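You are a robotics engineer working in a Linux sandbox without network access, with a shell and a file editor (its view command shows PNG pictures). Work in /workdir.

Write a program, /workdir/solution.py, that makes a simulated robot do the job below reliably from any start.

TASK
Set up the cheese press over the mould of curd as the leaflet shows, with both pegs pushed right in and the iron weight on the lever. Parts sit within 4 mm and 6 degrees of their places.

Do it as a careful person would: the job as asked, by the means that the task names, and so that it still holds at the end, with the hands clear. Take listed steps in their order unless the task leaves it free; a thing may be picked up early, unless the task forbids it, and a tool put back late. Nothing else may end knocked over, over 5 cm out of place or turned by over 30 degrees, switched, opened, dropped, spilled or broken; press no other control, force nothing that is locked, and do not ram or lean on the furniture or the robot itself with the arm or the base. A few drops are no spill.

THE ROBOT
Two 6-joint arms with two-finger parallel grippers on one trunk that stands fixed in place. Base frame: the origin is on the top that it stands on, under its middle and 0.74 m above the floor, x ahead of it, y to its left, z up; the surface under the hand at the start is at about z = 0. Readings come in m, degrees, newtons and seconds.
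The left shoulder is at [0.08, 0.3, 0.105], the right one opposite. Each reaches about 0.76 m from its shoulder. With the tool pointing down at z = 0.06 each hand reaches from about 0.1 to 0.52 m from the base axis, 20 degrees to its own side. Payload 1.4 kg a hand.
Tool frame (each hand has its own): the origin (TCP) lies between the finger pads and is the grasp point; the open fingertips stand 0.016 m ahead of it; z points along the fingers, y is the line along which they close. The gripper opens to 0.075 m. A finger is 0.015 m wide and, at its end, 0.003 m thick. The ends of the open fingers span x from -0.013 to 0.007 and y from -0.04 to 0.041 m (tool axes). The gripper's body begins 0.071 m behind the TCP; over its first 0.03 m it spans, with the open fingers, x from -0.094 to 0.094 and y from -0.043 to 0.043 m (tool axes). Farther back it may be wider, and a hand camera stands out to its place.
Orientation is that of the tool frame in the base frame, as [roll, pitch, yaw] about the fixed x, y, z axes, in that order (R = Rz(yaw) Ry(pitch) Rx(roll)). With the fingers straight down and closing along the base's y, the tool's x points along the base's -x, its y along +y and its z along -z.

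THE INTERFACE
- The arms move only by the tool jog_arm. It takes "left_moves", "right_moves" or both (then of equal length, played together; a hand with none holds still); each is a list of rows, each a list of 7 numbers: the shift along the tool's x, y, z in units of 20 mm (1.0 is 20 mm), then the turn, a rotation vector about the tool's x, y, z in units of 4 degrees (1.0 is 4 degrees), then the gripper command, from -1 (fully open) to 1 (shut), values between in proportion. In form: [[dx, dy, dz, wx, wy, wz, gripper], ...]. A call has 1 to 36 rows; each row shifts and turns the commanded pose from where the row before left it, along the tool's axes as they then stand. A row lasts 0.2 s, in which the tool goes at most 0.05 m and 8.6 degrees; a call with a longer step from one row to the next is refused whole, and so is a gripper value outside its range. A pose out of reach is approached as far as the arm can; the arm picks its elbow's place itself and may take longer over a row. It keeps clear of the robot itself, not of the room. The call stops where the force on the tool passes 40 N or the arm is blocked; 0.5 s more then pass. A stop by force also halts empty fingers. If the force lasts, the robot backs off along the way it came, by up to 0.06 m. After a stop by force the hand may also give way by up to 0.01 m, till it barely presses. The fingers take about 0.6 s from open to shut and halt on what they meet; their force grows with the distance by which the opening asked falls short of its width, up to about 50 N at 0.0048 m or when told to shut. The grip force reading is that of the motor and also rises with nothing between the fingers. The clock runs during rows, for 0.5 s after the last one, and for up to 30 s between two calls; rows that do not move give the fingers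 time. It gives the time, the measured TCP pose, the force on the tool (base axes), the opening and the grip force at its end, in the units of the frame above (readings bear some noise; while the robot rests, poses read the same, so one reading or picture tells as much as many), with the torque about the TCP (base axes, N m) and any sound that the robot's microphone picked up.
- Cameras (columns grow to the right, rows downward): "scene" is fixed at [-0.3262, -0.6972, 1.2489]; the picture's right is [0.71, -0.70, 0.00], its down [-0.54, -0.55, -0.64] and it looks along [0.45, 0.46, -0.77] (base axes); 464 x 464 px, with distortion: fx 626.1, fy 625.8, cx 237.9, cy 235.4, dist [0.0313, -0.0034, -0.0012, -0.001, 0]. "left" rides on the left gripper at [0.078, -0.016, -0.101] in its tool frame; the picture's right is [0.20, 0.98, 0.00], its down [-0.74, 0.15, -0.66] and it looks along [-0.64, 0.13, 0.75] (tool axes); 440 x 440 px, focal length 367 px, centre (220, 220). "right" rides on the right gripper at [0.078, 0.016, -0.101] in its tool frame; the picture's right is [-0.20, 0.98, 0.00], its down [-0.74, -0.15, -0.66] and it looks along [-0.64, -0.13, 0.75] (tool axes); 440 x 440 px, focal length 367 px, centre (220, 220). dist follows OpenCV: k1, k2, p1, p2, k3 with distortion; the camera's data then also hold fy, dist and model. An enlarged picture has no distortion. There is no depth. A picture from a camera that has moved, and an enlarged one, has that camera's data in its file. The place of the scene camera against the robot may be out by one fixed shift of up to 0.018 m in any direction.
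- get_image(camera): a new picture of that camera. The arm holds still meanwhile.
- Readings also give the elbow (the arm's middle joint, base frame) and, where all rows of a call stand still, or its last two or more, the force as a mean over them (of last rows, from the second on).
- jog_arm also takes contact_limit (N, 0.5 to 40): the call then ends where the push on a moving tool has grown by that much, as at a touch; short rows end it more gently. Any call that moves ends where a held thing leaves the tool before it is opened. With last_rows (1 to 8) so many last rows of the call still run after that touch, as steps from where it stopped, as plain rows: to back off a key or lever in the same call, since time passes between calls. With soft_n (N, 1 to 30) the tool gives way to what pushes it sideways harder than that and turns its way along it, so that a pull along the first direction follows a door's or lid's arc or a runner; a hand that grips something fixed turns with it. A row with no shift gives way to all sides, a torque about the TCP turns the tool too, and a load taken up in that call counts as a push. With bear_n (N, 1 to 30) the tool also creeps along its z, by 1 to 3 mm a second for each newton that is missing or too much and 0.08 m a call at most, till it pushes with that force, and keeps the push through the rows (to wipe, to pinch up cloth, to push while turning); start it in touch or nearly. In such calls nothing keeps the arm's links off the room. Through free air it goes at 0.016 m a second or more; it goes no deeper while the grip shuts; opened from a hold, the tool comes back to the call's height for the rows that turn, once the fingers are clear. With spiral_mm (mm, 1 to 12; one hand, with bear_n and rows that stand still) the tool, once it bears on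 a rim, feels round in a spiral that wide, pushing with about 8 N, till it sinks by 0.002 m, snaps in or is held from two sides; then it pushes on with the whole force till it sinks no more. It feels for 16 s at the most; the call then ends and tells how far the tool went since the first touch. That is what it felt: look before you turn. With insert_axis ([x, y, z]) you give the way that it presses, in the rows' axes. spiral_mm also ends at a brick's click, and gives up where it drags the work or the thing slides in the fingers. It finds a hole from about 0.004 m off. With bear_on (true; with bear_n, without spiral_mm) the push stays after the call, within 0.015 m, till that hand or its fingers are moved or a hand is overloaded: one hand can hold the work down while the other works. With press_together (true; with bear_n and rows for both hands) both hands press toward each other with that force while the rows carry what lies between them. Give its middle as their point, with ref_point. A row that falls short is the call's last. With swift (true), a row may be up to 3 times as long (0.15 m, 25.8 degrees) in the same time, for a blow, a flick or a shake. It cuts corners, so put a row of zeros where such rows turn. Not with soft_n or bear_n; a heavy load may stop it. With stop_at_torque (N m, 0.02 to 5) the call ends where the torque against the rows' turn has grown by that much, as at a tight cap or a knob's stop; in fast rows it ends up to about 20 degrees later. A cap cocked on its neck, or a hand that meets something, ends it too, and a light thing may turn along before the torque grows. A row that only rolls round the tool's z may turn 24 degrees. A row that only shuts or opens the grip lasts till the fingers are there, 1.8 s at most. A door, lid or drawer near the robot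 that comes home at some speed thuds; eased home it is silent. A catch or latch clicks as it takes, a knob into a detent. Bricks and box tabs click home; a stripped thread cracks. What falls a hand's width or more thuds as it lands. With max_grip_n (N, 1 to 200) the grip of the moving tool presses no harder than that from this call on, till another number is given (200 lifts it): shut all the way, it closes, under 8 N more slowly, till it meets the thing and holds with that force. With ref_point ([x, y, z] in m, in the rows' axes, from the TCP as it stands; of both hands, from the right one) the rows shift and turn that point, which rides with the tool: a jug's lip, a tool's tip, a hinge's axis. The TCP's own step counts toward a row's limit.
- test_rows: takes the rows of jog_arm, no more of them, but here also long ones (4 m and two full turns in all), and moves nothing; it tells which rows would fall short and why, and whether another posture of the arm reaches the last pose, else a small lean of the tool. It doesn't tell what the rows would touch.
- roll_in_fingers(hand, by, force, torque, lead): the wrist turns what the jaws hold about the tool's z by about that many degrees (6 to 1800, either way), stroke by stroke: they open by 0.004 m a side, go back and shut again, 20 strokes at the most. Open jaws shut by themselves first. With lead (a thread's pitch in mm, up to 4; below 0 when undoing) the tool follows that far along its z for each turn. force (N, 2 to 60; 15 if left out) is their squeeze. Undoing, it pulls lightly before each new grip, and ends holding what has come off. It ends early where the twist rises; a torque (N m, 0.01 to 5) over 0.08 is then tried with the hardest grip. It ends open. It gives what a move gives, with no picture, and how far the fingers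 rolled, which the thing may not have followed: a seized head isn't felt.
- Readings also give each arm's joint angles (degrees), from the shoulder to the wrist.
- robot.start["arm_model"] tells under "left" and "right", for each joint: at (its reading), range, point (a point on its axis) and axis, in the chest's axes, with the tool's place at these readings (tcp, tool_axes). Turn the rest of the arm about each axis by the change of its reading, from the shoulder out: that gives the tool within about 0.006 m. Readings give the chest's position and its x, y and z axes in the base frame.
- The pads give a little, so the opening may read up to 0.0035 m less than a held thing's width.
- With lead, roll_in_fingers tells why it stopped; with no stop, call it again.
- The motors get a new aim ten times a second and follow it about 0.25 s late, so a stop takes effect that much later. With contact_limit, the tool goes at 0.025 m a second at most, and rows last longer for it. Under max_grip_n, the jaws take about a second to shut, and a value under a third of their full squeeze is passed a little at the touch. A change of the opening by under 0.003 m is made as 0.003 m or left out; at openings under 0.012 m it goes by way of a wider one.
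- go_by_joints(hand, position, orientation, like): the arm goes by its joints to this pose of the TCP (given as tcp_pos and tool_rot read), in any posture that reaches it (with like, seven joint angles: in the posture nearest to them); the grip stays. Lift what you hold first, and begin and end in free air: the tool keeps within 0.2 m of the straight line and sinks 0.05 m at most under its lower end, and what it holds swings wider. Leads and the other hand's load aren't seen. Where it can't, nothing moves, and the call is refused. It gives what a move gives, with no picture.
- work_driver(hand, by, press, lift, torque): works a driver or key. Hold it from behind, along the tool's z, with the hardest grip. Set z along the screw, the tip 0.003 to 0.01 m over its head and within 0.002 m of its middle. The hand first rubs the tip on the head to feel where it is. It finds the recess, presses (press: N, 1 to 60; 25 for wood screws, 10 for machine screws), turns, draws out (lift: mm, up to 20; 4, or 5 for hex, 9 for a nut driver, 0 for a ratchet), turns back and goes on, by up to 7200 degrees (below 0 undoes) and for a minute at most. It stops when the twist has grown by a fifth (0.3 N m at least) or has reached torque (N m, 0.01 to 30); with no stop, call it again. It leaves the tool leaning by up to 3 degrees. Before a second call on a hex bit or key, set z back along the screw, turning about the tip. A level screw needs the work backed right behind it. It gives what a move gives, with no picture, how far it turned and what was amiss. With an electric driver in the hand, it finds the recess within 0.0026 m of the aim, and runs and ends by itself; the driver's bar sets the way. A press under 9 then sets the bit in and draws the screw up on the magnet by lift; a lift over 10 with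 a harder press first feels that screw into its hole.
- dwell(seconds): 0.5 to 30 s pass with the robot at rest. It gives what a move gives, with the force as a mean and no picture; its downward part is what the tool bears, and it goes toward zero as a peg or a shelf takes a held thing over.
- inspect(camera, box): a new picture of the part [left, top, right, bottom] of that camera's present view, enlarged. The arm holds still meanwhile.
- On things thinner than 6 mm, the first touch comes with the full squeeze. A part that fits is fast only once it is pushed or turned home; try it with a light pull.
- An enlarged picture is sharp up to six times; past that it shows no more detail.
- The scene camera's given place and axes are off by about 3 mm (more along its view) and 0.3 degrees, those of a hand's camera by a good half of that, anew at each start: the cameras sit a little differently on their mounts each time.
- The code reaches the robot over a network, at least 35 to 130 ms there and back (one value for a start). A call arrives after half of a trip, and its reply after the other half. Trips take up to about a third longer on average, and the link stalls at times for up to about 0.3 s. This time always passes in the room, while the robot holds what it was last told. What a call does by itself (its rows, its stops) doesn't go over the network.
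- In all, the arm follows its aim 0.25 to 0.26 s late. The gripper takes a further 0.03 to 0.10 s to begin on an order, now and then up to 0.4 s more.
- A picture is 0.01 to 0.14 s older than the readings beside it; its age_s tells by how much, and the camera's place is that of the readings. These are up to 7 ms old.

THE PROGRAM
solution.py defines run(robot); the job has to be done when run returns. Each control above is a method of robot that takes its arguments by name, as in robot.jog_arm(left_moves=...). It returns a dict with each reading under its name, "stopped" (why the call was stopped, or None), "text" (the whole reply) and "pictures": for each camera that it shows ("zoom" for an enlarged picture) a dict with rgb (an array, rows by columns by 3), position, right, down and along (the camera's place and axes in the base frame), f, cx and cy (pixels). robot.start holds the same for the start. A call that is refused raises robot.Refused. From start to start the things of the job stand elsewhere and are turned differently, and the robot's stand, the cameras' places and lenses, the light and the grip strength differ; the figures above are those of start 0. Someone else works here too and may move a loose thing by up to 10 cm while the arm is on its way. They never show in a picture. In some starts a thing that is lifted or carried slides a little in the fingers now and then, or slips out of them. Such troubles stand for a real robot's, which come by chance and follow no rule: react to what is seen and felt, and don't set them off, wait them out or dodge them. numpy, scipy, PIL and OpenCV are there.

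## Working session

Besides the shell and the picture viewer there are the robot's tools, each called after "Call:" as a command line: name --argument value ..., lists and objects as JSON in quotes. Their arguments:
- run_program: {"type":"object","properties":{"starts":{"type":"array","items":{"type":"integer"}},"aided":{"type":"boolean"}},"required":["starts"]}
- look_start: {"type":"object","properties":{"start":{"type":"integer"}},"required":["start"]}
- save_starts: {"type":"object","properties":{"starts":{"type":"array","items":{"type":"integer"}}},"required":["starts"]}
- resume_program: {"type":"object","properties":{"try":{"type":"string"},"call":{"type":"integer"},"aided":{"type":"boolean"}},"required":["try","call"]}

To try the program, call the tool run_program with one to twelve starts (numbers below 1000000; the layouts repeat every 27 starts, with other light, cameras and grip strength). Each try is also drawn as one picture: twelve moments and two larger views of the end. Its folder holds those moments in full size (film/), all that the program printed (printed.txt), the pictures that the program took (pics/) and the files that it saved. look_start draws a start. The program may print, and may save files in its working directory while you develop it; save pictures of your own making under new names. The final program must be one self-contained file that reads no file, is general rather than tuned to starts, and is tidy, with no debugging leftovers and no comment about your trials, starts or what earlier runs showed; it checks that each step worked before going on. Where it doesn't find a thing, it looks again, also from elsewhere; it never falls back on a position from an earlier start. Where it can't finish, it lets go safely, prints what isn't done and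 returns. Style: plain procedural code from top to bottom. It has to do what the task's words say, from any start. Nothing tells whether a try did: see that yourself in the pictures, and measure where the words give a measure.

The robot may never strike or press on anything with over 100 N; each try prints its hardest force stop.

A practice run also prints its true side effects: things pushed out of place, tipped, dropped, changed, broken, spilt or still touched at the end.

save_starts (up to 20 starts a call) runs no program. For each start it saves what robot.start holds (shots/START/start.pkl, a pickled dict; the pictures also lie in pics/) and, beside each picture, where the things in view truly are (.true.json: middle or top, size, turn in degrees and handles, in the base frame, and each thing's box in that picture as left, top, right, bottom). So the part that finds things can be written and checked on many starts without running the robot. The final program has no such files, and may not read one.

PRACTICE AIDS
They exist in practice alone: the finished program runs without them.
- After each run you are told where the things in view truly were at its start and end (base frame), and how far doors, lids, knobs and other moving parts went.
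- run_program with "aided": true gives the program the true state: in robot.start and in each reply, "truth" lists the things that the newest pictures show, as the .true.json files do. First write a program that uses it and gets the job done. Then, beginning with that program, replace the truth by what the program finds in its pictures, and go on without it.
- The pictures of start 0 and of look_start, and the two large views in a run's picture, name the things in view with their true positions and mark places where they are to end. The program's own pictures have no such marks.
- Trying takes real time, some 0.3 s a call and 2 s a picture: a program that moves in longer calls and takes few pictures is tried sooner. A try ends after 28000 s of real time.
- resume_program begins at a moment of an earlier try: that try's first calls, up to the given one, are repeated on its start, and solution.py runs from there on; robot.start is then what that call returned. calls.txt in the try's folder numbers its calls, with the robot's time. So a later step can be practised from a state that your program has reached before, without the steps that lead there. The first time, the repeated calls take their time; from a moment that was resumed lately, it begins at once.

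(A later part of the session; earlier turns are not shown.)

```bash
cd /workdir && cat src/p6_motion.py src/p5_belief.py
```

```text
# ---------------------------------------------------------------- moving
#
# The joints are springs with friction: the aim sent to them differs from the posture
# wanted by the sag under the load and by the friction's band.

def aim_for(w, hand, q):
    return q - load_torques(w, hand, links(hand, q)) / STIFFNESS + w["bias"][hand]


def rows_for(w, hand, aims, split=True):
    """The rows of jog_arm that lead through these aims."""
    grip = 1.0 if w["held"][hand] else float(1 - 2 * w["opening"][hand] / OPEN)
    rows, last = [], w["aim"][hand]
    for aim in np.clip(aims, LOW - DEG, HIGH + DEG):
        far, turn = gap(tool_pose(hand, last), tool_pose(hand, aim))
        count = int(max(far / 0.042, turn / (7.5 * DEG)) * split) + 1
        T = tool_pose(hand, np.linspace(last, aim, count + 1))
        for step in inverse(T[:-1]) @ T[1:]:
            rows.append((to_twist(step) / np.repeat([0.02, 4 * DEG], 3)).tolist() + [grip])
        last = aim
    return rows, last


def send(w, hand, aims):
    """Plays the aims, one a row; False if the robot stopped on the way."""
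    rows, last = rows_for(w, hand, aims)
    for k in range(0, len(rows), 36):
        reply = take_in(w, w["robot"].jog_arm(**{hand + "_moves": rows[k:k + 36]}))
        if reply["stopped"]:
            note(w, "STOPPED", reply["stopped"])  # DEV
            lose_aim(w, hand)
            return False
    w["aim"][hand] = last
    return True


def lose_aim(w, hand):
    """After a stop the robot aims at where it is."""
    w["bias"][hand] = np.zeros(6)
    w["aim"][hand] = aim_for(w, hand, w["q"][hand])


def eased(length, speed):
    t = np.linspace(0, 1, int(length / speed / 0.2) + 3)[1:]
    return t * t * (3 - 2 * t)


def stays_upright(w, name):
    return name in UPRIGHT and where(w, name)[2, 2] > np.cos(18 * DEG)


def travel(w, hand, goal):
    """Takes the arm through free air to a posture; False if there is no way."""
    name = w["held"][hand]
    upright = w["frames"][name][1][:3, 2] if stays_upright(w, name) else None
    if name and not holds(w, hand):
        return False
    if np.isnan(goal).any() or room(space_for(w, hand), goal[None])[0] < 0:
        note(w, "GOAL not free", hand, goal / DEG)  # DEV
        return False
    for wanted in (0.035, 0.022, 0.022, 0.012):
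        path = find_path(space_for(w, hand), w["q"][hand], goal, wanted, upright)
        note(w, "path", hand, wanted, path and len(path))  # DEV
        if path is None:
            continue
        speed = (0.14 if w["held"][hand] else 0.22) * (1 if wanted > 0.03 else 0.6)
        q = np.vstack([a + eased(np.linalg.norm((b - a) * LEVERS), speed)[:, None] * (b - a)
                       for a, b in zip(path, path[1:])])
        aims = aim_for(w, hand, q)
        trial = rows_for(w, hand, aims[::-(len(aims) // 36 + 1)][::-1], split=False)[0]
        if would_fall_short(w, hand, trial):
            continue
        if dev_drop(w, hand, aims):  # DEV
            return False  # DEV
        if not send(w, hand, aims + FRICTION * np.tanh((goal - path[-2]) / DEG)):
            return False
        miss = goal - w["q"][hand]
        note(w, "arrived", hand, miss / DEG)  # DEV
        if np.linalg.norm(miss * LEVERS) < 0.03:
            w["bias"][hand] = w["bias"][hand] + 0.5 * miss
            return True
        lose_aim(w, hand)
    return False


def would_fall_short(w, hand, rows):
    try:
        reply = w["robot"].test_rows(**{hand + "_moves": rows})
    except w["robot"].Refused:
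        return False
    if hand + " hand would fall short" in reply:  # DEV
        note(w, "SHORT", reply["text"])  # DEV
    return hand + " hand would fall short" in reply


def glide(w, hand, T, speed=0.04):
    """Moves the tool straight to T; the friction is met as each joint sets off."""
    start = where(w, hand)
    far, turn = gap(start, T)
    shares = eased(max(far, 0.2 * turn), speed)
    q = reading_for(w, hand, np.array([between(start, T, s) for s in shares]))
    if np.isnan(q).any() or abs(np.diff(q, axis=0, prepend=w["q"][hand][None])).max() > 0.3:
        note(w, "GLIDE out of reach")  # DEV
        return False
    lag = w["aim"][hand] - aim_for(w, hand, w["q"][hand])
    low, high = np.minimum(lag, -FRICTION), np.maximum(lag, FRICTION)
    aims = []
    for posture, step in zip(q, np.diff(q, axis=0, prepend=w["q"][hand][None])):
        lag = np.clip(lag + 3 * step, low, high)
        aims.append(aim_for(w, hand, posture) + lag)
    return send(w, hand, aims)


def push_on(w, hand):
    """The force that the arm's springs put on the tool, beyond what it carries."""
    q = w["q"][hand]
    arms = np.array([torques(hand, links(hand, q), (0, 0, 0), way) for way in np.eye(3)]).T
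    band = FRICTION * STIFFNESS
    return np.linalg.lstsq(arms / band[:, None], (w["aim"][hand] - aim_for(w, hand, q)) / FRICTION, rcond=None)[0]


def nudge(w, hand, T, enough=0.0008, tries=3):
    """Adds what is missing to the aim till the tool is at T, or is held back."""
    for _ in range(tries):
        far, turn = gap(where(w, hand), T)
        miss = reading_for(w, hand, T) - w["q"][hand]
        if max(far, 0.12 * turn) < enough or not abs(miss).max() < 0.2:
            break
        if np.linalg.norm(push_on(w, hand)) > 8 + 0.5 * w["load"][hand][0]:
            break
        send(w, hand, [w["aim"][hand] + miss])


def relax(w, hand):
    """Takes all push off the arm where it stands."""
    send(w, hand, np.linspace(w["aim"][hand], aim_for(w, hand, w["q"][hand]), 4)[1:])


def work_fingers(w, hand, rows=4):
    return send(w, hand, [w["aim"][hand]] * rows)


def park(w, hand):
    return abs(w["q"][hand] - PARK).max() < 0.05 or travel(w, hand, PARK)


def make_way(w, hand):
    """Parks the other arm, unless it holds something."""
    if not w["held"][OTHER[hand]]:
        park(w, OTHER[hand])


def rise(w, hand):
    """Lifts a hand straight up from among the things, tilting it no more than its wrist needs."""
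    start = tool_pose(hand, w["q"][hand])
    axis = unit(np.cross(start[:3, 3] - shoulder(hand), UP))
    T = np.tile(start, (70, 1, 1))
    T[:, :3, :3] = Rotation.from_rotvec(np.outer(np.arange(len(T)) * DEG, axis)).as_matrix() @ start[:3, :3]
    way = []
    for height in eased(0.25, 0.07) * max(TALLEST + 0.08 - start[2, 3], 0):
        q = joints_for(hand, moved(T, height * UP))
        way += list(q[joint_room(q) > DEG][:1])
    free = room(space_for(w, hand), np.array([w["q"][hand]] + way))
    way = way[:np.argmax(np.r_[free[1:] < min(free[0] - 0.002, 0.01), True])]
    return bool(way) and send(w, hand, way)


def around(point, reach):
    return point + reach * np.vstack([np.eye(3), -np.eye(3)])


def doubt_after(w, hand, q, names, points, spread):
    """How unsure the offset between the named things would be after a look from this posture."""
    w = dict(w, q={**w["q"], hand: q})
    square, T = window(w, hand, names[-1], points), where(w, CAMERAS[hand])
    if square is None:
        return spread
    noise = np.zeros((3, 3))
    for name in names:
        marks = marks_due(w, hand, square, name)
        across = marks["normal"] @ T[:3, :2].T * (np.sqrt(marks["length"]) / marks["X"][:, 2])[:, None]
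        noise += np.linalg.inv(across.T @ across * 2000 + np.eye(3) * 1e4) + np.eye(3) * 0.0002 ** 2
    return spread - spread @ np.linalg.solve(spread + noise, spread)


def go_to_any(w, hand, postures):
    return any(travel(w, hand, reading_for(w, hand, tool_pose(hand, q))) for q in postures[:3])


def facing(w, space, point, distances, height):
    """Free postures in which a hand's camera has a point well in view, from above some height."""
    rng, hand = w["rng"], space["hand"]
    ahead = distances[:, None] * rng.normal((0, -0.2, 1), (0.13, 0.07, 0), (len(distances), 3))
    T = tool_pose(hand, rng.uniform(LOW, HIGH, (len(ahead), 6)))
    T[:, :3, 3] = point - np.einsum("nij,nj->ni", T[:, :3, :3], apply(w["frames"][CAMERAS[hand]][1], ahead))
    q = joints_for(hand, T)
    q = q[(joint_room(q) > 8 * DEG) & (T[:, 2, 3] > height)][:700]
    return q[room(space, q) > 0.036][:40] if len(q) else q


def overlook(w, spot, points, weights):
    """Takes the camera of an empty hand high over a spot, to where it sees most of the points."""
    choices = []
    for hand in (hand for hand in HANDS if not w["held"][hand]):
        w["opening"][hand] = OPEN
        parked = dict(w, q={other: w["q"][other] if w["held"][other] else PARK for other in HANDS})
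        q = facing(w, space_for(parked, hand), spot, w["rng"].uniform(0.4, 0.65, 60000), TALLEST + 0.04)
        gains = np.array([in_sight(dict(w, q={**parked["q"], hand: reading_for(w, hand, T)}), hand, points) @ weights
                          * (T[2, 3] / np.linalg.norm(T[:3, 3] - spot)) ** 0.5 for T in tool_pose(hand, q)])
        choices.append((gains.max(initial=0) * w["rng"].uniform(0.8, 1), hand, q[np.argsort(-gains)]))
    _, hand, postures = max(choices)
    note(w, "overlook", spot / MM, [(round(g, 1), len(q)) for g, _, q in choices], weights.sum())  # DEV
    make_way(w, hand)
    go_to_any(w, hand, postures)
    return hand


def watch(w, hand, names, points, spread, keep_off=np.zeros((0, 4))):
    """Takes an empty hand's camera to where it best tells these points of the last named thing."""
    space = space_for(w, hand)
    space["robot"] = np.vstack([space["robot"], keep_off])
    q = facing(w, space, apply(where(w, names[-1]), points.mean(0)), 0.18 + w["rng"].exponential(0.08, 12000), 0.05)
    costs = [np.sqrt(np.trace(doubt_after(w, hand, posture, names, points, spread)))
             * (1 + 0.2 * np.linalg.norm((posture - w["q"][hand]) * LEVERS)) for posture in q]
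    note(w, "watch", hand, names, len(q), np.sqrt(np.trace(spread)) / MM, np.sort(costs)[:3] / MM)  # DEV
    return go_to_any(w, hand, q[np.argsort(costs)])
# ---------------------------------------------------------------- what is known, and how well
#
# One Kalman filter holds the errors of both arms and the poses of the cameras and things.
# Each pose hangs on a parent: the room, an arm, a hand or another thing.

def doubt(shifts, turns):
    """The covariance of a pose from its spreads in mm and degrees."""
    return np.diag(np.r_[np.ones(3) * shifts * MM, np.ones(3) * turns * DEG] ** 2)


ARM_DOUBT = np.diag(np.r_[np.repeat([2.0, 0.5, 0.2], 6) ** 2 * DEG ** 2,
                          np.diag(doubt(4, 0.35)), np.diag(doubt(1.5, 0.1))])
PLAY = doubt(0.8, 0.15)
GOOD_FIT, BAD_FIT = 0.36, 0.22
# How far things are looked for, in mm; the far slide is only along their length.
FAR = 45
ANY_SLIDE = (4, 12, FAR)
PARK = np.array([-20, -35, 95, 45, 90, 0]) * DEG
CAMERAS = {"scene": "scene", "left": "left camera", "right": "right camera"}


def camera_pose(picture):
    turn = np.stack([picture[key] for key in ("right", "down", "along")], 1)
    return pose(Rotation.from_matrix(turn).as_matrix(), picture["position"])


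def read_pose(reply, hand):
    turn = Rotation.from_euler("xyz", reply[hand + "_tool_rot"], degrees=True)
    return pose(turn.as_matrix(), reply[hand + "_tcp_pos"])


def read_joints(reply, hand):
    rounded = np.delete(reply[hand + "_joint angles"], 2) * DEG
    exact = joints_for(hand, read_pose(reply, hand))
    return exact if abs(exact - rounded).max() < DEG else rounded


def new_world(robot):
    start = robot.start
    sizes = {hand + " arm": len(ARM_DOUBT) for hand in HANDS}
    sizes.update({name: 6 for name in (*HANDS, *CAMERAS.values(), *SHAPES)})
    ends = np.cumsum(list(sizes.values()))
    w = {"robot": robot, "rng": np.random.default_rng(0), "frames": {},
         "block": {name: slice(end - n, end) for (name, n), end in zip(sizes.items(), ends)},
         "cov": np.zeros((ends[-1], ends[-1])), "lens": start["pictures"], "done": [],
         "floor": 0.0, "span": (-1, 1), "astray": set(), "step": None, "tints": {}, "faith": {}, "lead": {}, "hints": [], "hinted": 0,
         "barred": []}
    for key, value in (("errors", np.zeros(len(ARM_DOUBT))), ("load", (0.0, np.zeros(3))),
                       ("held", None), ("grasp", None), ("shunned", ()), ("opening", OPEN), ("width", OPEN), ("bias", np.zeros(6))):
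        w[key] = dict.fromkeys(HANDS, value)
    w["q"] = {hand: read_joints(start, hand) for hand in HANDS}
    w["aim"] = dict(w["q"])
    set_frame(w, "scene", "room", camera_pose(start["pictures"]["scene"]), doubt(9, 0.3))
    for hand in HANDS:
        block = w["block"][hand + " arm"]
        w["cov"][block, block] = ARM_DOUBT
        set_frame(w, hand, hand + " arm", np.eye(4), PLAY)
        mount = inverse(read_pose(start, hand)) @ camera_pose(start["pictures"][hand])
        set_frame(w, CAMERAS[hand], hand, mount, doubt(1.6, 0.2))
    return w


def set_frame(w, name, parent, T, spread, slope=None):
    """Hangs a pose on a parent; slope tells how it depends on what was known before."""
    block, cov = w["block"][name], w["cov"]
    slope = np.zeros((6, len(cov))) if slope is None else slope
    cross = slope @ cov
    cross[:, block] = cross @ slope.T + spread
    cov[block], cov[:, block] = cross, cross.T
    w["frames"][name] = (parent, T)


def loosen(w, name, spread):
    block = w["block"][name]
    w["cov"][block, block] += spread


def load_torques(w, hand, frames):
    newtons, point = w["load"][hand]
    return torques(hand, frames, point, -newtons * UP)


def bending(w, hand, q):
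    """What the errors of the joints' readings grow with: nothing, the angle, the burden."""
    frames = links(hand, q)
    burden = torques(hand, frames, (-0.04, 0, -0.13), -12 * UP) + load_torques(w, hand, frames)
    return np.stack([np.ones_like(burden), q - PARK, burden], -2)


def arm_pose(w, hand, q):
    """Where the tool truly is when the joints read q, and the frames of the links."""
    errors, foot = w["errors"][hand], shift(*shoulder(hand))
    frames = links(hand, q + (bending(w, hand, q) * errors[:18].reshape(3, 6)).sum(-2))
    stand = foot @ from_twist(errors[18:24]) @ inverse(foot)
    return stand @ frames[-1] @ from_twist(errors[24:]), frames


def true_pose(w, hand, q):
    return arm_pose(w, hand, q)[0] @ w["frames"][hand][1]


def reading_for(w, hand, T, rounds=2):
    """What the joints have to read for the tool to be truly at T."""
    q = joints_for(hand, T)
    for _ in range(rounds):
        q = joints_for(hand, T @ inverse(true_pose(w, hand, q)) @ tool_pose(hand, q))
    return q


def locate(w, name):
    """A pose in the room, and how it changes with the filter's state."""
    if name in w["frames"]:
        parent, T = w["frames"][name]
        P, slope = locate(w, parent)
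        slope = adjoint(inverse(T)) @ slope
        slope[:, w["block"][name]] += np.eye(6)
        return P @ T, slope
    slope = np.zeros((6, len(w["cov"])))
    if name == "room":
        return np.eye(4), slope
    hand = name.split()[0]
    T, frames = arm_pose(w, hand, w["q"][hand])
    ways, pivots = joint_lines(hand, frames)
    joints = np.c_[np.cross(ways, T[:3, 3] - pivots) @ T[:3, :3], ways @ T[:3, :3]].T
    slope[:, w["block"][name]] = np.hstack(
        [joints * row for row in bending(w, hand, w["q"][hand])]
        + [adjoint(inverse(T) @ shift(*shoulder(hand))), np.eye(6)])
    return T, slope


def where(w, name):
    return locate(w, name)[0]


def relative(w, parent, name):
    """A pose in another's frame, its slope and its covariance."""
    (A, a), (B, b) = locate(w, parent), locate(w, name)
    T = inverse(A) @ B
    slope = b - adjoint(inverse(T)) @ a
    return T, slope, slope @ w["cov"] @ slope.T


def rehang(w, name, parent, spread, turned=np.eye(4)):
    """Gives a thing a new parent, and new axes if it is turned into itself."""
    T, slope, _ = relative(w, parent, name)
    set_frame(w, name, parent, T @ turned, spread, adjoint(inverse(turned)) @ slope)


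def correct(w, slope, values, noise):
    """Takes in a measurement."""
    cross = w["cov"] @ slope.T
    gain = np.linalg.solve(slope @ cross + noise, cross.T).T
    w["cov"] -= gain @ cross.T
    w["cov"] = (w["cov"] + w["cov"].T) / 2
    change = gain @ values
    for hand in HANDS:
        w["errors"][hand] = w["errors"][hand] + change[w["block"][hand + " arm"]]
    for name, (parent, T) in w["frames"].items():
        w["frames"][name] = (parent, T @ from_twist(change[w["block"][name]]))


def take_in(w, reply):
    """Notes the readings of a reply; an arm's play changes as it moves."""
    w["reply"] = reply
    dev_reply(w, reply)  # DEV
    for hand in HANDS:
        q = read_joints(reply, hand)
        keep = np.exp(-np.linalg.norm((q - w["q"][hand]) * LEVERS) / 0.08)
        parent, T = w["frames"][hand]
        slope = np.zeros((6, len(w["cov"])))
        slope[:, w["block"][hand]] = keep * np.eye(6)
        set_frame(w, hand, parent, from_twist(keep * to_twist(T)), (1 - keep ** 2) * PLAY, slope)
        w["q"][hand], w["width"][hand] = q, reply[hand + "_grip_width"]
    return reply


def things(w, *but):
    return [(name, where(w, name)) for name in SHAPES if name in w["frames"] and name not in but]


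# ---------------------------------------------------------------- looking

def scenery(w, viewer, *but):
    """All that can hide something from a camera, in the room's frame."""
    items = [("trunk", TRUNK, np.eye(4)), ("table", TABLE, np.eye(4))]
    for hand in HANDS:
        solids = HAND_SOLIDS + finger_solids(w["width"][hand])
        if hand != viewer:
            frames = arm_pose(w, hand, w["q"][hand])[1]
            items += [(hand, LINK_SOLIDS[k], frames[k]) for k in LINK_SOLIDS]
            solids = solids + STALK
        items.append((hand, solids, where(w, hand)))
    return items + [(name, SHAPES[name], T) for name, T in things(w, *but)]


def seen_from(T, items):
    return [(name, solids, inverse(T) @ at) for name, solids, at in items]


def lens_view(w, camera):
    lens = w["lens"][camera]
    return {"f": lens["f"], "centre": np.array([lens["cx"], lens["cy"]]), "size": len(lens["rgb"])}


def in_sight(w, camera, points):
    """Which points of the room a camera sees, or would if they didn't lie in a thing."""
    view, T = lens_view(w, camera), where(w, CAMERAS[camera])
    X = apply(inverse(T), points)
    seen = in_frame(view, pixels(view, X), 15) & (X[:, 2] > 0.1)
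    inside = room_to_things(np.c_[points, 0 * X[:, 0]][seen, None], obstacles(things(w))) < 0.003
    depth = cast(seen_from(T, scenery(w, camera)), X[seen] / X[seen, 2:])[0]
    seen[seen] = depth > X[seen, 2] - np.where(inside, 0.06, 0.015)
    return seen & (X[:, 2] < (2 if camera == "scene" else 0.8))


def window(w, camera, name, points):
    """The square of a camera's view that holds these points of a thing, or None."""
    view = lens_view(w, camera)
    size = view["size"]
    T, _, spread = relative(w, CAMERAS[camera], name)
    X = apply(T, points)
    X = X[X[:, 2] > 0.04]
    if not len(X):
        return None
    uv = pixels(view, X)
    motion = pixel_motion(view, T, X.mean(0, keepdims=True))[0]
    blur = np.sqrt(np.linalg.eigvalsh(motion.T @ spread @ motion)[-1])
    low, high = np.maximum(uv.min(0) - 3 * blur, 0), np.minimum(uv.max(0) + 3 * blur, size)
    if (high - low).min() < 6:
        return None
    side = int(np.clip(max(1.15 * (high - low).max(), 16 * blur), size / 6 + 1, size))
    left, top = np.clip((low + high - side) / 2, 0, size - side).astype(int).tolist()
    return [left, top, left + side, top + side]


def marks_due(w, camera, square, name):
    """The edges of a thing that a picture of this square would show."""
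    view, T = lens_view(w, camera), where(w, CAMERAS[camera])
    zoom = view["size"] / (square[2] - square[0])
    view.update(f=view["f"] * zoom, centre=(view["centre"] - square[:2]) * zoom)
    return edge_marks(view, name, inverse(T) @ where(w, name), seen_from(T, scenery(w, camera, name)), 40)


def snap(w, camera, square=None):
    size = len(w["lens"][camera]["rgb"])
    reply = w["robot"].inspect(camera=camera, box=square or [0, 0, size, size])
    dev_reply(w, reply)  # DEV
    return dict(make_view(reply["pictures"]["zoom"]), camera=camera)


def fit_in(w, view, name, extra):
    camera = CAMERAS[view["camera"]]
    T, _, spread = relative(w, camera, name)
    others = seen_from(where(w, camera), scenery(w, view["camera"], name))
    return fit_part(view, name, T, 1.5 * (spread + extra) + doubt(0.3, 0.1), others, w["rng"])


def believe(w, view, name, fit):
    """Takes in a fit, with room for the flaws of the shape and the lens."""
    T, slope, _ = relative(w, CAMERAS[view["camera"]], name)
    sight = fit["middle"] - inverse(T)[:3, 3]
    flaws = doubt(0.15, 0.06)
    flaws[:3, :3] += np.outer(sight, sight) * (0.002 ** 2 + (0.00015 / fit["extent"]) ** 2)
    about = adjoint(shift(*fit["middle"]))
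    basis, rows = np.linalg.qr(np.c_[fit["rows"], fit["swell"]])
    rows, swell = rows[:, :6], rows[:, 6]
    noise = np.eye(7) + np.outer(swell, swell) + rows @ about @ flaws @ about.T @ rows.T
    correct(w, rows @ slope, basis.T @ fit["values"], noise)


def wobble(w, name, size):
    """The spread of a thing that may have slid by about size mm, in the fingers or as it stands."""
    parent, T = w["frames"][name]
    if size == FAR:
        return wobble(w, name, 2) + doubt(FAR * np.eye(3)[np.ptp(CORNERS[name], axis=0).argmax()], 0)
    if parent in HANDS:
        about, spread = adjoint(inverse(T)), doubt((1, 0.15, 1), (0.3, 1.2, 0.3))
    elif parent == "room" or name in UPRIGHT:
        about, spread = adjoint(pose(where(w, name)[:3, :3].T)), doubt((1, 1, 0.1), (0.05, 0.05, 0.5))
    elif "peg" in name:
        about, spread = np.eye(6), doubt((0.1, 0.1, 1), (0.2, 0.2, 0))
    else:
        about, spread = np.eye(6), doubt(0.7, 0.5)
    return size ** 2 * about @ spread @ about.T


def stand_at(w, name, T, size):
    """Notes that a thing stands at T, give or take size mm."""
    set_frame(w, name, "room", T, doubt(0.5, 0.15))
    loosen(w, name, wobble(w, name, size))


def measure(w, view, name, slides=()):
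    """True if the picture shows the thing where it should be, or slid by one of the given
    distances; False if it is plainly not there; None if the picture can't tell."""
    best = None
    for size in (0, *slides):
        extra = wobble(w, name, size)
        fit = fit_in(w, view, name, extra)
        if fit and fit["length"] > 60:
            fit["quality"] = min(fit["quality"], 1.6 * fit["weakest"])
            worth = fit["quality"] - 0.1 * (size > 0) - 0.12 * (size == FAR) - 0.1 * max(fit["surprise"] - 3.5, 0)
            if best is None or worth > best["worth"]:
                best = dict(fit, worth=worth, extra=extra)
                best["slid"] = size  # DEV
        if best is None or best["worth"] > GOOD_FIT + 0.2:
            break
    dev_fit(w, view, name, best)  # DEV
    if best is None or best["worth"] < GOOD_FIT:
        return False if best and best["quality"] < BAD_FIT else None
    loosen(w, name, best["extra"])
    believe(w, view, name, best)
    return True


def look(w, camera, names, points=None, slides=(3,)):
    """Pictures the last named thing, or some points of it, and measures all that are named."""
    square = window(w, camera, names[-1], CORNERS[names[-1]] if points is None else points)
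    if square is None or all(marks_due(w, camera, square, name)["length"].sum() < 80 for name in names):
        return None
    view = snap(w, camera, square)
    return [measure(w, view, name, slides) for name in names][-1]


def look_round(w, camera):
    """Measures all that a camera's whole view shows, the big things first; tells which loose ones are amiss."""
    view = snap(w, camera)
    names = sorted((name for name, _ in things(w, "leaflet")), key=lambda name: -np.ptp(CORNERS[name], axis=0).sum())
    loose = [name for name in names if name in NEWTONS and w["frames"][name][0] in ("room", *HANDS)]
    return [name for name in names if measure(w, view, name, [FAR] * (name in loose)) is False and name in loose]
```

```bash
cd /workdir && cat src/p8_plans.py src/p2_shapes.py
```

```text
# ---------------------------------------------------------------- the leaflet's places, and plans

def peg_seat(x, y, z):
    return shift(x * MM, y * MM, z * MM) @ spin(0, -np.pi / 2)


PIVOT = shift(-0.1316, 0, 0.0223)

# In the leaflet's order: what each part sits on, its seat in that one's frame, how far it
# goes in, and the most newtons that it is pushed with.
SEATS = {"dish": ("base", shift(-0.055, 0, 0.046), 0.007, 5),
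         "mould": ("base", shift(-0.055, 0, 0.05), 0.014, 5),
         "follower": ("mould", shift(z=0.048), 0.024, 5),
         "drilled post": ("base", shift(-0.13, 0, 0.0167), 0.03, 6),
         "plain post": ("base", shift(0.02, 0, 0.0167), 0.03, 6),
         "long peg": ("base", peg_seat(-130, -56, 31), 0.0805, 5),
         "rail": ("base", shift(-0.055, 0, 0.1649), 0.09, 5),
         "ram": ("rail", shift(z=-0.0289), 0.0444, 5),
         "lever": ("drilled post", shift(z=0.2161) @ inverse(PIVOT), 0.033, 4),
         "short peg": ("drilled post", peg_seat(0, -14.9, 216.1), 0.0385, 3),
         "weight": ("lever", shift(0.1388, 0, 0.036), 0.027, 4)}
POSTS = ("drilled post", "plain post")
HALF_WAY = 0.05

# For each part: the points of it that go in first, what they meet, and how much to picture.
LEADS = {"dish": [((0, 0, 0), "base", 0.07)],
         "mould": [((0, 0, 0.01), "dish", 0.06)],
         "follower": [((0, 0, 0), "mould", 0.05)],
         "drilled post": [((0, 0, 0), "base", 0.04)],
         "plain post": [((0, 0, 0), "base", 0.04)],
         "long peg": [((0, 0, 0.075), "base", 0.04)],
         "rail": [((-0.075, 0, 0), "drilled post", 0.04), ((0.075, 0, 0), "plain post", 0.04)],
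         "ram": [((0, 0, 0), "rail", 0.035)],
         "lever": [((-0.132, 0, 0.011), "drilled post", 0.04), ((0.018, 0, 0.011), "plain post", 0.04)],
         "short peg": [((0, 0, 0.03), "drilled post", 0.035)],
         "weight": [((0, 0, 0.005), "lever", 0.045)]}


def way_in(name):
    return UP if "peg" in name else -UP


def seat_of(w, name):
    """Where a part belongs, in the room; the rail and the lever go by the posts' tops."""
    anchor, T = SEATS[name][:2]
    if name not in ("rail", "lever"):
        return where(w, anchor) @ T
    base = where(w, "base")
    a, b = (apply(inverse(base) @ where(w, post), (0, 0, 0.2161)) for post in POSTS)
    heading = spin(2, np.arctan2(b[1] - a[1], b[0] - a[0]))
    if name == "rail":
        return base @ shift(*(a + b)[:2] / 2, T[2, 3]) @ heading
    return base @ shift(*a) @ heading @ inverse(PIVOT)


def before_seat(w, name, left):
    """The pose of a part with this much of its way in still to go."""
    return seat_of(w, name) @ shift(*-way_in(name) * left)


def off_line(w, name):
    """How far a part is from its seat along its way in, and how far beside that way."""
    points = np.array([point for point, _, _ in LEADS[name]])
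    miss = apply(inverse(seat_of(w, name)) @ where(w, name), points) - points
    along = miss @ way_in(name)
    return -along.mean(), np.linalg.norm(miss - np.outer(along, way_in(name)), axis=1).max()


def lead_doubt(w, name, point, meets, slack=0.7):
    """The spread of a point against what it meets (room axes), less some along its way in."""
    T = where(w, name)
    across = T[:3, :3] @ (np.eye(3) - slack * np.outer(way_in(name), way_in(name))) @ adjoint(shift(*-np.array(point)))[:3]
    return across @ relative(w, meets, name)[2] @ across.T


def is_entered(w, name):
    left, aside = off_line(w, name)
    return -0.01 < left < SEATS[name][2] and aside < 0.007


def is_home(w, name):
    """Whether a part lies in its seat. The lever has play at its pin and rests on the ram."""
    off = inverse(seat_of(w, name)) @ where(w, name)
    far = np.linalg.norm(apply(off, MIDDLE[name]) - MIDDLE[name])
    loose = name == "lever"
    return (not holder_of(w, name) and far < (0.007 if loose else 0.002 if "peg" in name else 0.0032)
            and off[2, 2] > np.cos((7 if loose else 4) * DEG))


def freeing(w, name):
    """The shift that frees a thing from where it lies."""
    T = where(w, name)
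    if name == w["step"] and is_entered(w, name):
        return before_seat(w, name, SEATS[name][2] + 0.012)[:3, 3] - T[:3, 3]
    if "peg" in name and "peg block" in w["frames"]:
        local = inverse(where(w, "peg block")) @ T
        tip = apply(local, (0, 0, SEATS[name][2]))
        if (abs(tip - MIDDLE["peg block"]) < (0.05, 0.046, 0.018)).all():
            return -where(w, "peg block")[:3, 1] * (tip[1] + 0.053 * np.sign(local[1, 2]))
    return UP * (0.042 if name == "ram" else 0.03)


def way_out_of(w, name, drawn=0):
    by = freeing(w, name)
    return [moved(where(w, name), a) for a in np.linspace(drawn * unit(by), by, 3)]


def way_into(w, name, left=0):
    return [before_seat(w, name, a) for a in np.linspace(left, SEATS[name][2] + 0.012, 3)]


def levelling_grasps(w, hand, count):
    """Grasps that hold the lever level, each with the room that it takes."""
    lever = where(w, "lever")
    grasps = sliding_grasps(w, "lever", lever, seat_of(w, "lever"), [hand], count)
    for grasp in grasps:
        tools = with_backs(lever @ grasp["G"][None], [grasp["back"]])
        grasp["balls"] = swept(w, hand, "lever", [grasp["row"]], tools)[0]
        own_side = SIDE[hand] * (tools[0][0] - lever @ PIVOT)[1, 3]
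        grasp["value"] *= np.clip(1 + own_side / 0.15, 0.25, 1)
    return grasps


def company_for(w, hand, name):
    """For the short peg, the other hand has to hold the lever."""
    return levelling_grasps(w, OTHER[hand], 24) if name == "short peg" else None


def plan_slide(w, name, start, goal, shares=(0.5, 0.2)):
    """The first grasp for sliding a peg to a goal, in one go or more, and how far it slides."""
    plan = dict((sliding_grasps(w, name, start, goal) + [{"value": 0}])[0], share=1)
    for k, share in enumerate(shares):
        if plan["value"] < 1.2 * share:
            middle = between(start, goal, share)
            first = plan_slide(w, name, start, middle, ())
            value = 0.7 * min(first["value"], plan_slide(w, name, middle, goal, shares[:k])["value"])
            if value > plan["value"]:
                plan = dict(first, value=value, share=share)
    return plan


def plan_step(w, name):
    """The best route of a part to its seat. The long peg may be gripped anew half way out or in."""
    company = {hand: company_for(w, hand, name) for hand in HANDS}
    outs, ins = [(0, {"value": 9})], [(0, {"value": 9})]
    if name == "long peg":
        ins.append((HALF_WAY, plan_slide(w, name, before_seat(w, name, HALF_WAY), seat_of(w, name))))
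        drawn = np.linalg.norm(freeing(w, name)) - 0.039
        if not holder_of(w, name) and drawn > 0.01:
            outs.append((drawn, plan_slide(w, name, where(w, name), way_out_of(w, name, drawn)[0])))
    routes = []
    for (drawn, draw), (left, finish) in itertools.product(outs, ins):
        if min(draw["value"], finish["value"]) > 0 and all(route["value"] < 1 for route in routes):
            route = plan_route(w, name, way_out_of(w, name, drawn), way_into(w, name, left), company)
            if route:
                value = min(route["value"], 2 * draw["value"], 2 * finish["value"])
                routes.append(dict(route, value=value * 0.8 ** np.count_nonzero([drawn, left]),
                                   drawn=drawn, draw=draw, left=left))
    return max(routes, key=lambda route: route["value"], default=None)


def best_grip(w, name):
    firsts = first_grasps(w, name, way_out_of(w, name)).values()
    return max(0, *((first["score"] * GRASPS[name]["merit"]).max() for first in firsts))


def pushes(w, name, count):
    """Free straight pushes on the foot of a thing: where each starts and ends, and the thing's pose then."""
    T, rng = where(w, name), w["rng"]
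    own, others = obstacles([(name, T)]), obstacles(things(w, name))
    balls, middle = placed(T, part_balls(name)), apply(T, MIDDLE[name])
    flat = (balls[:, :3] - middle) * [1, 1, 0]
    feet = balls[:, :3] + np.outer(0.006 - balls[:, 3], UP)
    feet, free = feet[feet[:, 2] < feet[:, 2].min() + 0.012], min(room_to_things(balls[None], others)[0], 0.003)
    for foot, side in zip(feet[rng.integers(len(feet), size=count)], rng.integers(4, size=count)):
        way = apply(spin(2, side * np.pi / 2 + side % 2 * rng.uniform(-0.5, 0.5)), np.linalg.svd(flat)[2][0])
        if any(way @ barred > 0.8 for barred in w["barred"]):
            continue
        line = np.c_[foot - np.outer(np.arange(0, 0.4, 0.002), way), np.zeros(200)]
        touch = line[np.argmax(room_to_things(line[:, None], own) > 0.004), :3]
        step, motions = way * rng.uniform(0.025, 0.11) / 6, [np.eye(4)]
        for k in range(6):
            at = touch + k * step
            arm = (at - apply(motions[-1], middle)) * [1, 1, 0]
            turn = np.cross(arm, step)[2] / (arm @ arm + 0.8 * flat.var(0).sum())
            motions.append(shift(*at + step) @ spin(2, turn) @ shift(*-at) @ motions[-1])
        if motions[-1][0, 0] > 0.6 and room_to_things(placed(np.array(motions), balls), others).min() > free - 0.002:
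            yield touch - 0.008 * way, touch + 6 * step, motions[-1] @ T


def plan_shove(w, name):
    """A push with shut fingers to where a thing can be gripped: the hand, its poses, and the thing's."""
    plans, rng = [], w["rng"]
    for (start, end, after), hand in itertools.product(list(pushes(w, name, 150)), HANDS):
        tools = spin(2, rng.uniform(0, 7, 150)) @ spin(1, rng.uniform(2, np.pi, 150)) @ spin(2, rng.uniform(0, 7, 150))
        way = np.array([moved(tools @ shift(z=-0.016), tip) for tip in (start + 0.04 * UP, start, (start + end) / 2, end)])
        score = reach_score(w, hand, way).min(0)
        way, score = way[:, score > 0][:, :30], score[score > 0][:30]
        for T, but in zip(way if len(score) else [], (None, None, name, name)):
            space = dict(space_for(w, hand, but, alone=True), balls=closing_balls(hand, 0, 0), nimble=NIMBLE)
            score = np.minimum(score, (room(space, reading_for(w, hand, T, 1)) - 0.002) / 0.016)
        if len(score) and score.max() > 0 and not w["held"][hand]:
            plans.append((score.max(), hand, way[:, score.argmax()], after))

    def worth(plan):
        grip = best_grip(dict(w, frames={**w["frames"], name: ("room", plan[3])}), name)
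        return all_told(plan[0], grip + 0.1 / (1 + 3 * gap(plan[3], shift(0.3))[0]))

    plans.sort(key=lambda plan: -plan[0] * rng.uniform(0.3, 1))
    return max(plans[:16], key=worth, default=None)


def hardness(score):
    return 1 / (np.maximum(score, 0) + 0.04)


def step_hardness(w, name, site, firsts):
    """About how hard a step would be with the base at this site."""
    w = dict(w, frames=dict(w["frames"], base=("room", site)))
    for earlier in list(SEATS)[:list(SEATS).index(name)]:
        w["frames"][earlier] = ("room", seat_of(w, earlier))
    costs = []
    for hand in HANDS:
        last = ratings(w, hand, name, way_into(w, name), company=company_for(w, hand, name))
        ending = hardness(last["score"] * GRASPS[name]["merit"])
        costs.append((hardness(firsts[hand]["score"]) + ending).min())
        costs.append(min(hardness(first["score"]).min() for first in firsts.values()) + ending.min()
                     + (3 if "peg" in name else 1.5))
    return min(costs)


def better_sites(w):
    """Routes for the base to sites where the arms can build the press with more ease."""
    here = {"station": where(w, "base"), "cost": 0}
    routes = routes_to_table(w, "base", way_out_of(w, "base"), 6000)
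    for route in routes:
        far, turn = gap(here["station"], route["station"])
        route["cost"] = 6 + hardness(route["value"]) + 4 * far + 0.3 * turn
    routes.sort(key=lambda route: route["cost"])
    for name, count in (("long peg", 110), ("lever", 45), ("weight", 34), ("rail", 26), ("short peg", 20),
                        ("plain post", 10), ("drilled post", 8), ("ram", 6), ("mould", 4), ("dish", 4)):
        firsts = first_grasps(w, name, way_out_of(w, name, HALF_WAY if name == "long peg" else 0))
        routes = routes[:count]
        for route in [here] + routes:
            cost = step_hardness(w, name, route["station"], firsts)
            route["cost"] += cost
            route.setdefault("costs", []).append(cost)  # DEV
        routes.sort(key=lambda route: route["cost"])
    for route in [here] + routes[:2]:  # DEV
        note(w, "SITE", route["station"][:2, 3] / MM, round(to_twist(route["station"])[5] / DEG), route["cost"], np.array(route["costs"]))  # DEV
    return [route for route in routes if route["cost"] < here["cost"]]
# ---------------------------------------------------------------- the things, in mm

def post_solids(stuff, slot, drilled):
    low = [bore(0, 14.2, 23.8, 8.8)] if drilled else []
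    high = [bore(0, 216.1, 29.7, 8.8)] if drilled else []
    tines = [block(0, y, [(slot, 23.7, 8.4), (234.2, 23.7, 8.4), (238, 19, 3.6)], stuff, high)
             for y in (-10.65, 10.65)]
    return [block(0, 0, [(0, 15.9, 19.9), (3, 19.8, 23.8), (29.3, 19.8, 23.8)], stuff, low),
            box(0, 0, 29.3, 148.2, 29.4, 35.5, stuff),
            box(0, 0, 148.2, slot, 23.7, 29.7, stuff)] + tines


def peg_solids(stuff, length):
    return [lathe(0, 0, [(-23.5, 14.8), (-20.8, 17.9), (-1.7, 17.9), (0, 14.9)], stuff),
            lathe(0, 0, [(0, 7.9), (length - 7, 7.9), (length, 2.9)], "brass")]


def cup_solids(stuff, levels, floor, inside):
    return [lathe(0, 0, levels, stuff, [lathe(0, 0, [(floor, inside), (levels[-1][0], inside)])])]


def pairs(a, b):
    return list(itertools.product((-a, a), (-b, b)))


SHAPES = {
    "base": [box(0, 0, 16, 46, 340, 112, "wood",
                 [box(x, 0, 16, 46, 20, 24) for x in (-130, 20)] + [bore(-130, 31, 112, 8.8)])]
    + [box(x, 0, 0, 16, 24, 132, "wood") for x in (-158, 158)]
    + [lathe(x - 55, y, [(46, 7.8), (50, 7.8), (53, 4)], "brass") for x, y in pairs(40.4, 40.4)],
    "dish": cup_solids("steel", [(0, 100), (2, 104), (18, 104)], 4, 96.7),
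    "mould": cup_solids("white", [(0, 83), (72.1, 83)], 47.2, 77.3),
    "follower": [lathe(0, 0, [(0, 69.6), (2.9, 74.2), (13.9, 74.2)], "cream"),
                 lathe(0, 0, [(13.9, 29.5), (36.5, 29.5), (38, 26.5)], "cream")],
    "drilled post": post_solids("dark", 205, True),
    "plain post": post_solids("wood", 199, False),
    "long peg": peg_solids("red", 80.5),
    "rail": [box(0, 0, 0, 15.6, 204, 48, "wood",
                 [box(x, 0, 0, 15.6, 25, 31) for x in (-75, 75)] + [box(0, 0, 0, 15.6, 19, 19)])],
    "ram": [block(0, 0, [(0, 14, 14), (3, 18.1, 18.1), (83, 18.1, 18.1), (86, 14, 14)], "pale")],
    "lever": [box(0, 0, 11.3, 33, 313.2, 11.9, "wood", [bore(-131.6, 22.3, 11.9, 8.8)]),
              box(-150.6, 0, -1, 11.3, 12, 11.9, "wood"),
              lathe(138.8, 0, [(33, 36), (36.1, 36)], "brass"),
              lathe(138.8, 0, [(36.1, 7.8), (58.7, 7.8), (62.2, 3.4)], "brass")],
    "short peg": peg_solids("blue", 38.5),
    "weight": cup_solids("iron", [(0, 50), (33, 50)], 0, 13),
    "rack": [box(0, 0, 0, 34.3, 190, 50, "pale",
                 [box(70, 0, 4, 34.3, 20, 20)] + [box(x, 0, 4, 34.3, 22, 26) for x in (0, -70)])],
    "peg block": [box(0, 0, 0, 44.3, 99.6, 89.6, "pale")],
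    "cradle": [box(0, 0, 0, 3, 240, 36, "pale")]
    + [box(x, y, 3, 26.2, 20, 11, "pale") for x, y in pairs(110, 12.6)],
    "leaflet": [loft([[(-211, y - 2, z), (211, y - 2, z), (211, y + 2, z), (-211, y + 2, z)]
                      for y, z in ((-94, 0), (57, 262))], "paper")],
}


def cup_outline(floor, height, diameter):
    wall = [box(diameter / 2 - 2, 0, 0, height, 4, diameter / 5, at=spin(2, a))
            for a in np.arange(16) * np.pi / 8]
    return [lathe(0, 0, [(0, diameter), (floor, diameter)])] + wall


BASE_OUTLINE = ([box(-81.5, 0, 16, 46, 177, 112), box(101.5, 0, 16, 46, 137, 112)]
                + [box(20, y, 16, 46, 26, 42) for y in (-35, 35)] + SHAPES["base"][1:])
OUTLINES = dict(SHAPES, base=BASE_OUTLINE, dish=cup_outline(4, 18, 104),
                mould=cup_outline(48, 72, 83),
                leaflet=[box(0, 15 * k, 53 * k, 53 * k + 53, 422, 193 - 30 * k) for k in range(5)])
CORNERS = {name: np.vstack([s["corners"] for s in solids]) for name, solids in SHAPES.items()}
MIDDLE = {name: (c.min(0) + c.max(0)) / 2 for name, c in CORNERS.items()}
ROUND = ("dish", "mould", "follower", "weight", "long peg", "short peg")
UPRIGHT = ("dish", "mould", "follower", "weight", "base")
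```

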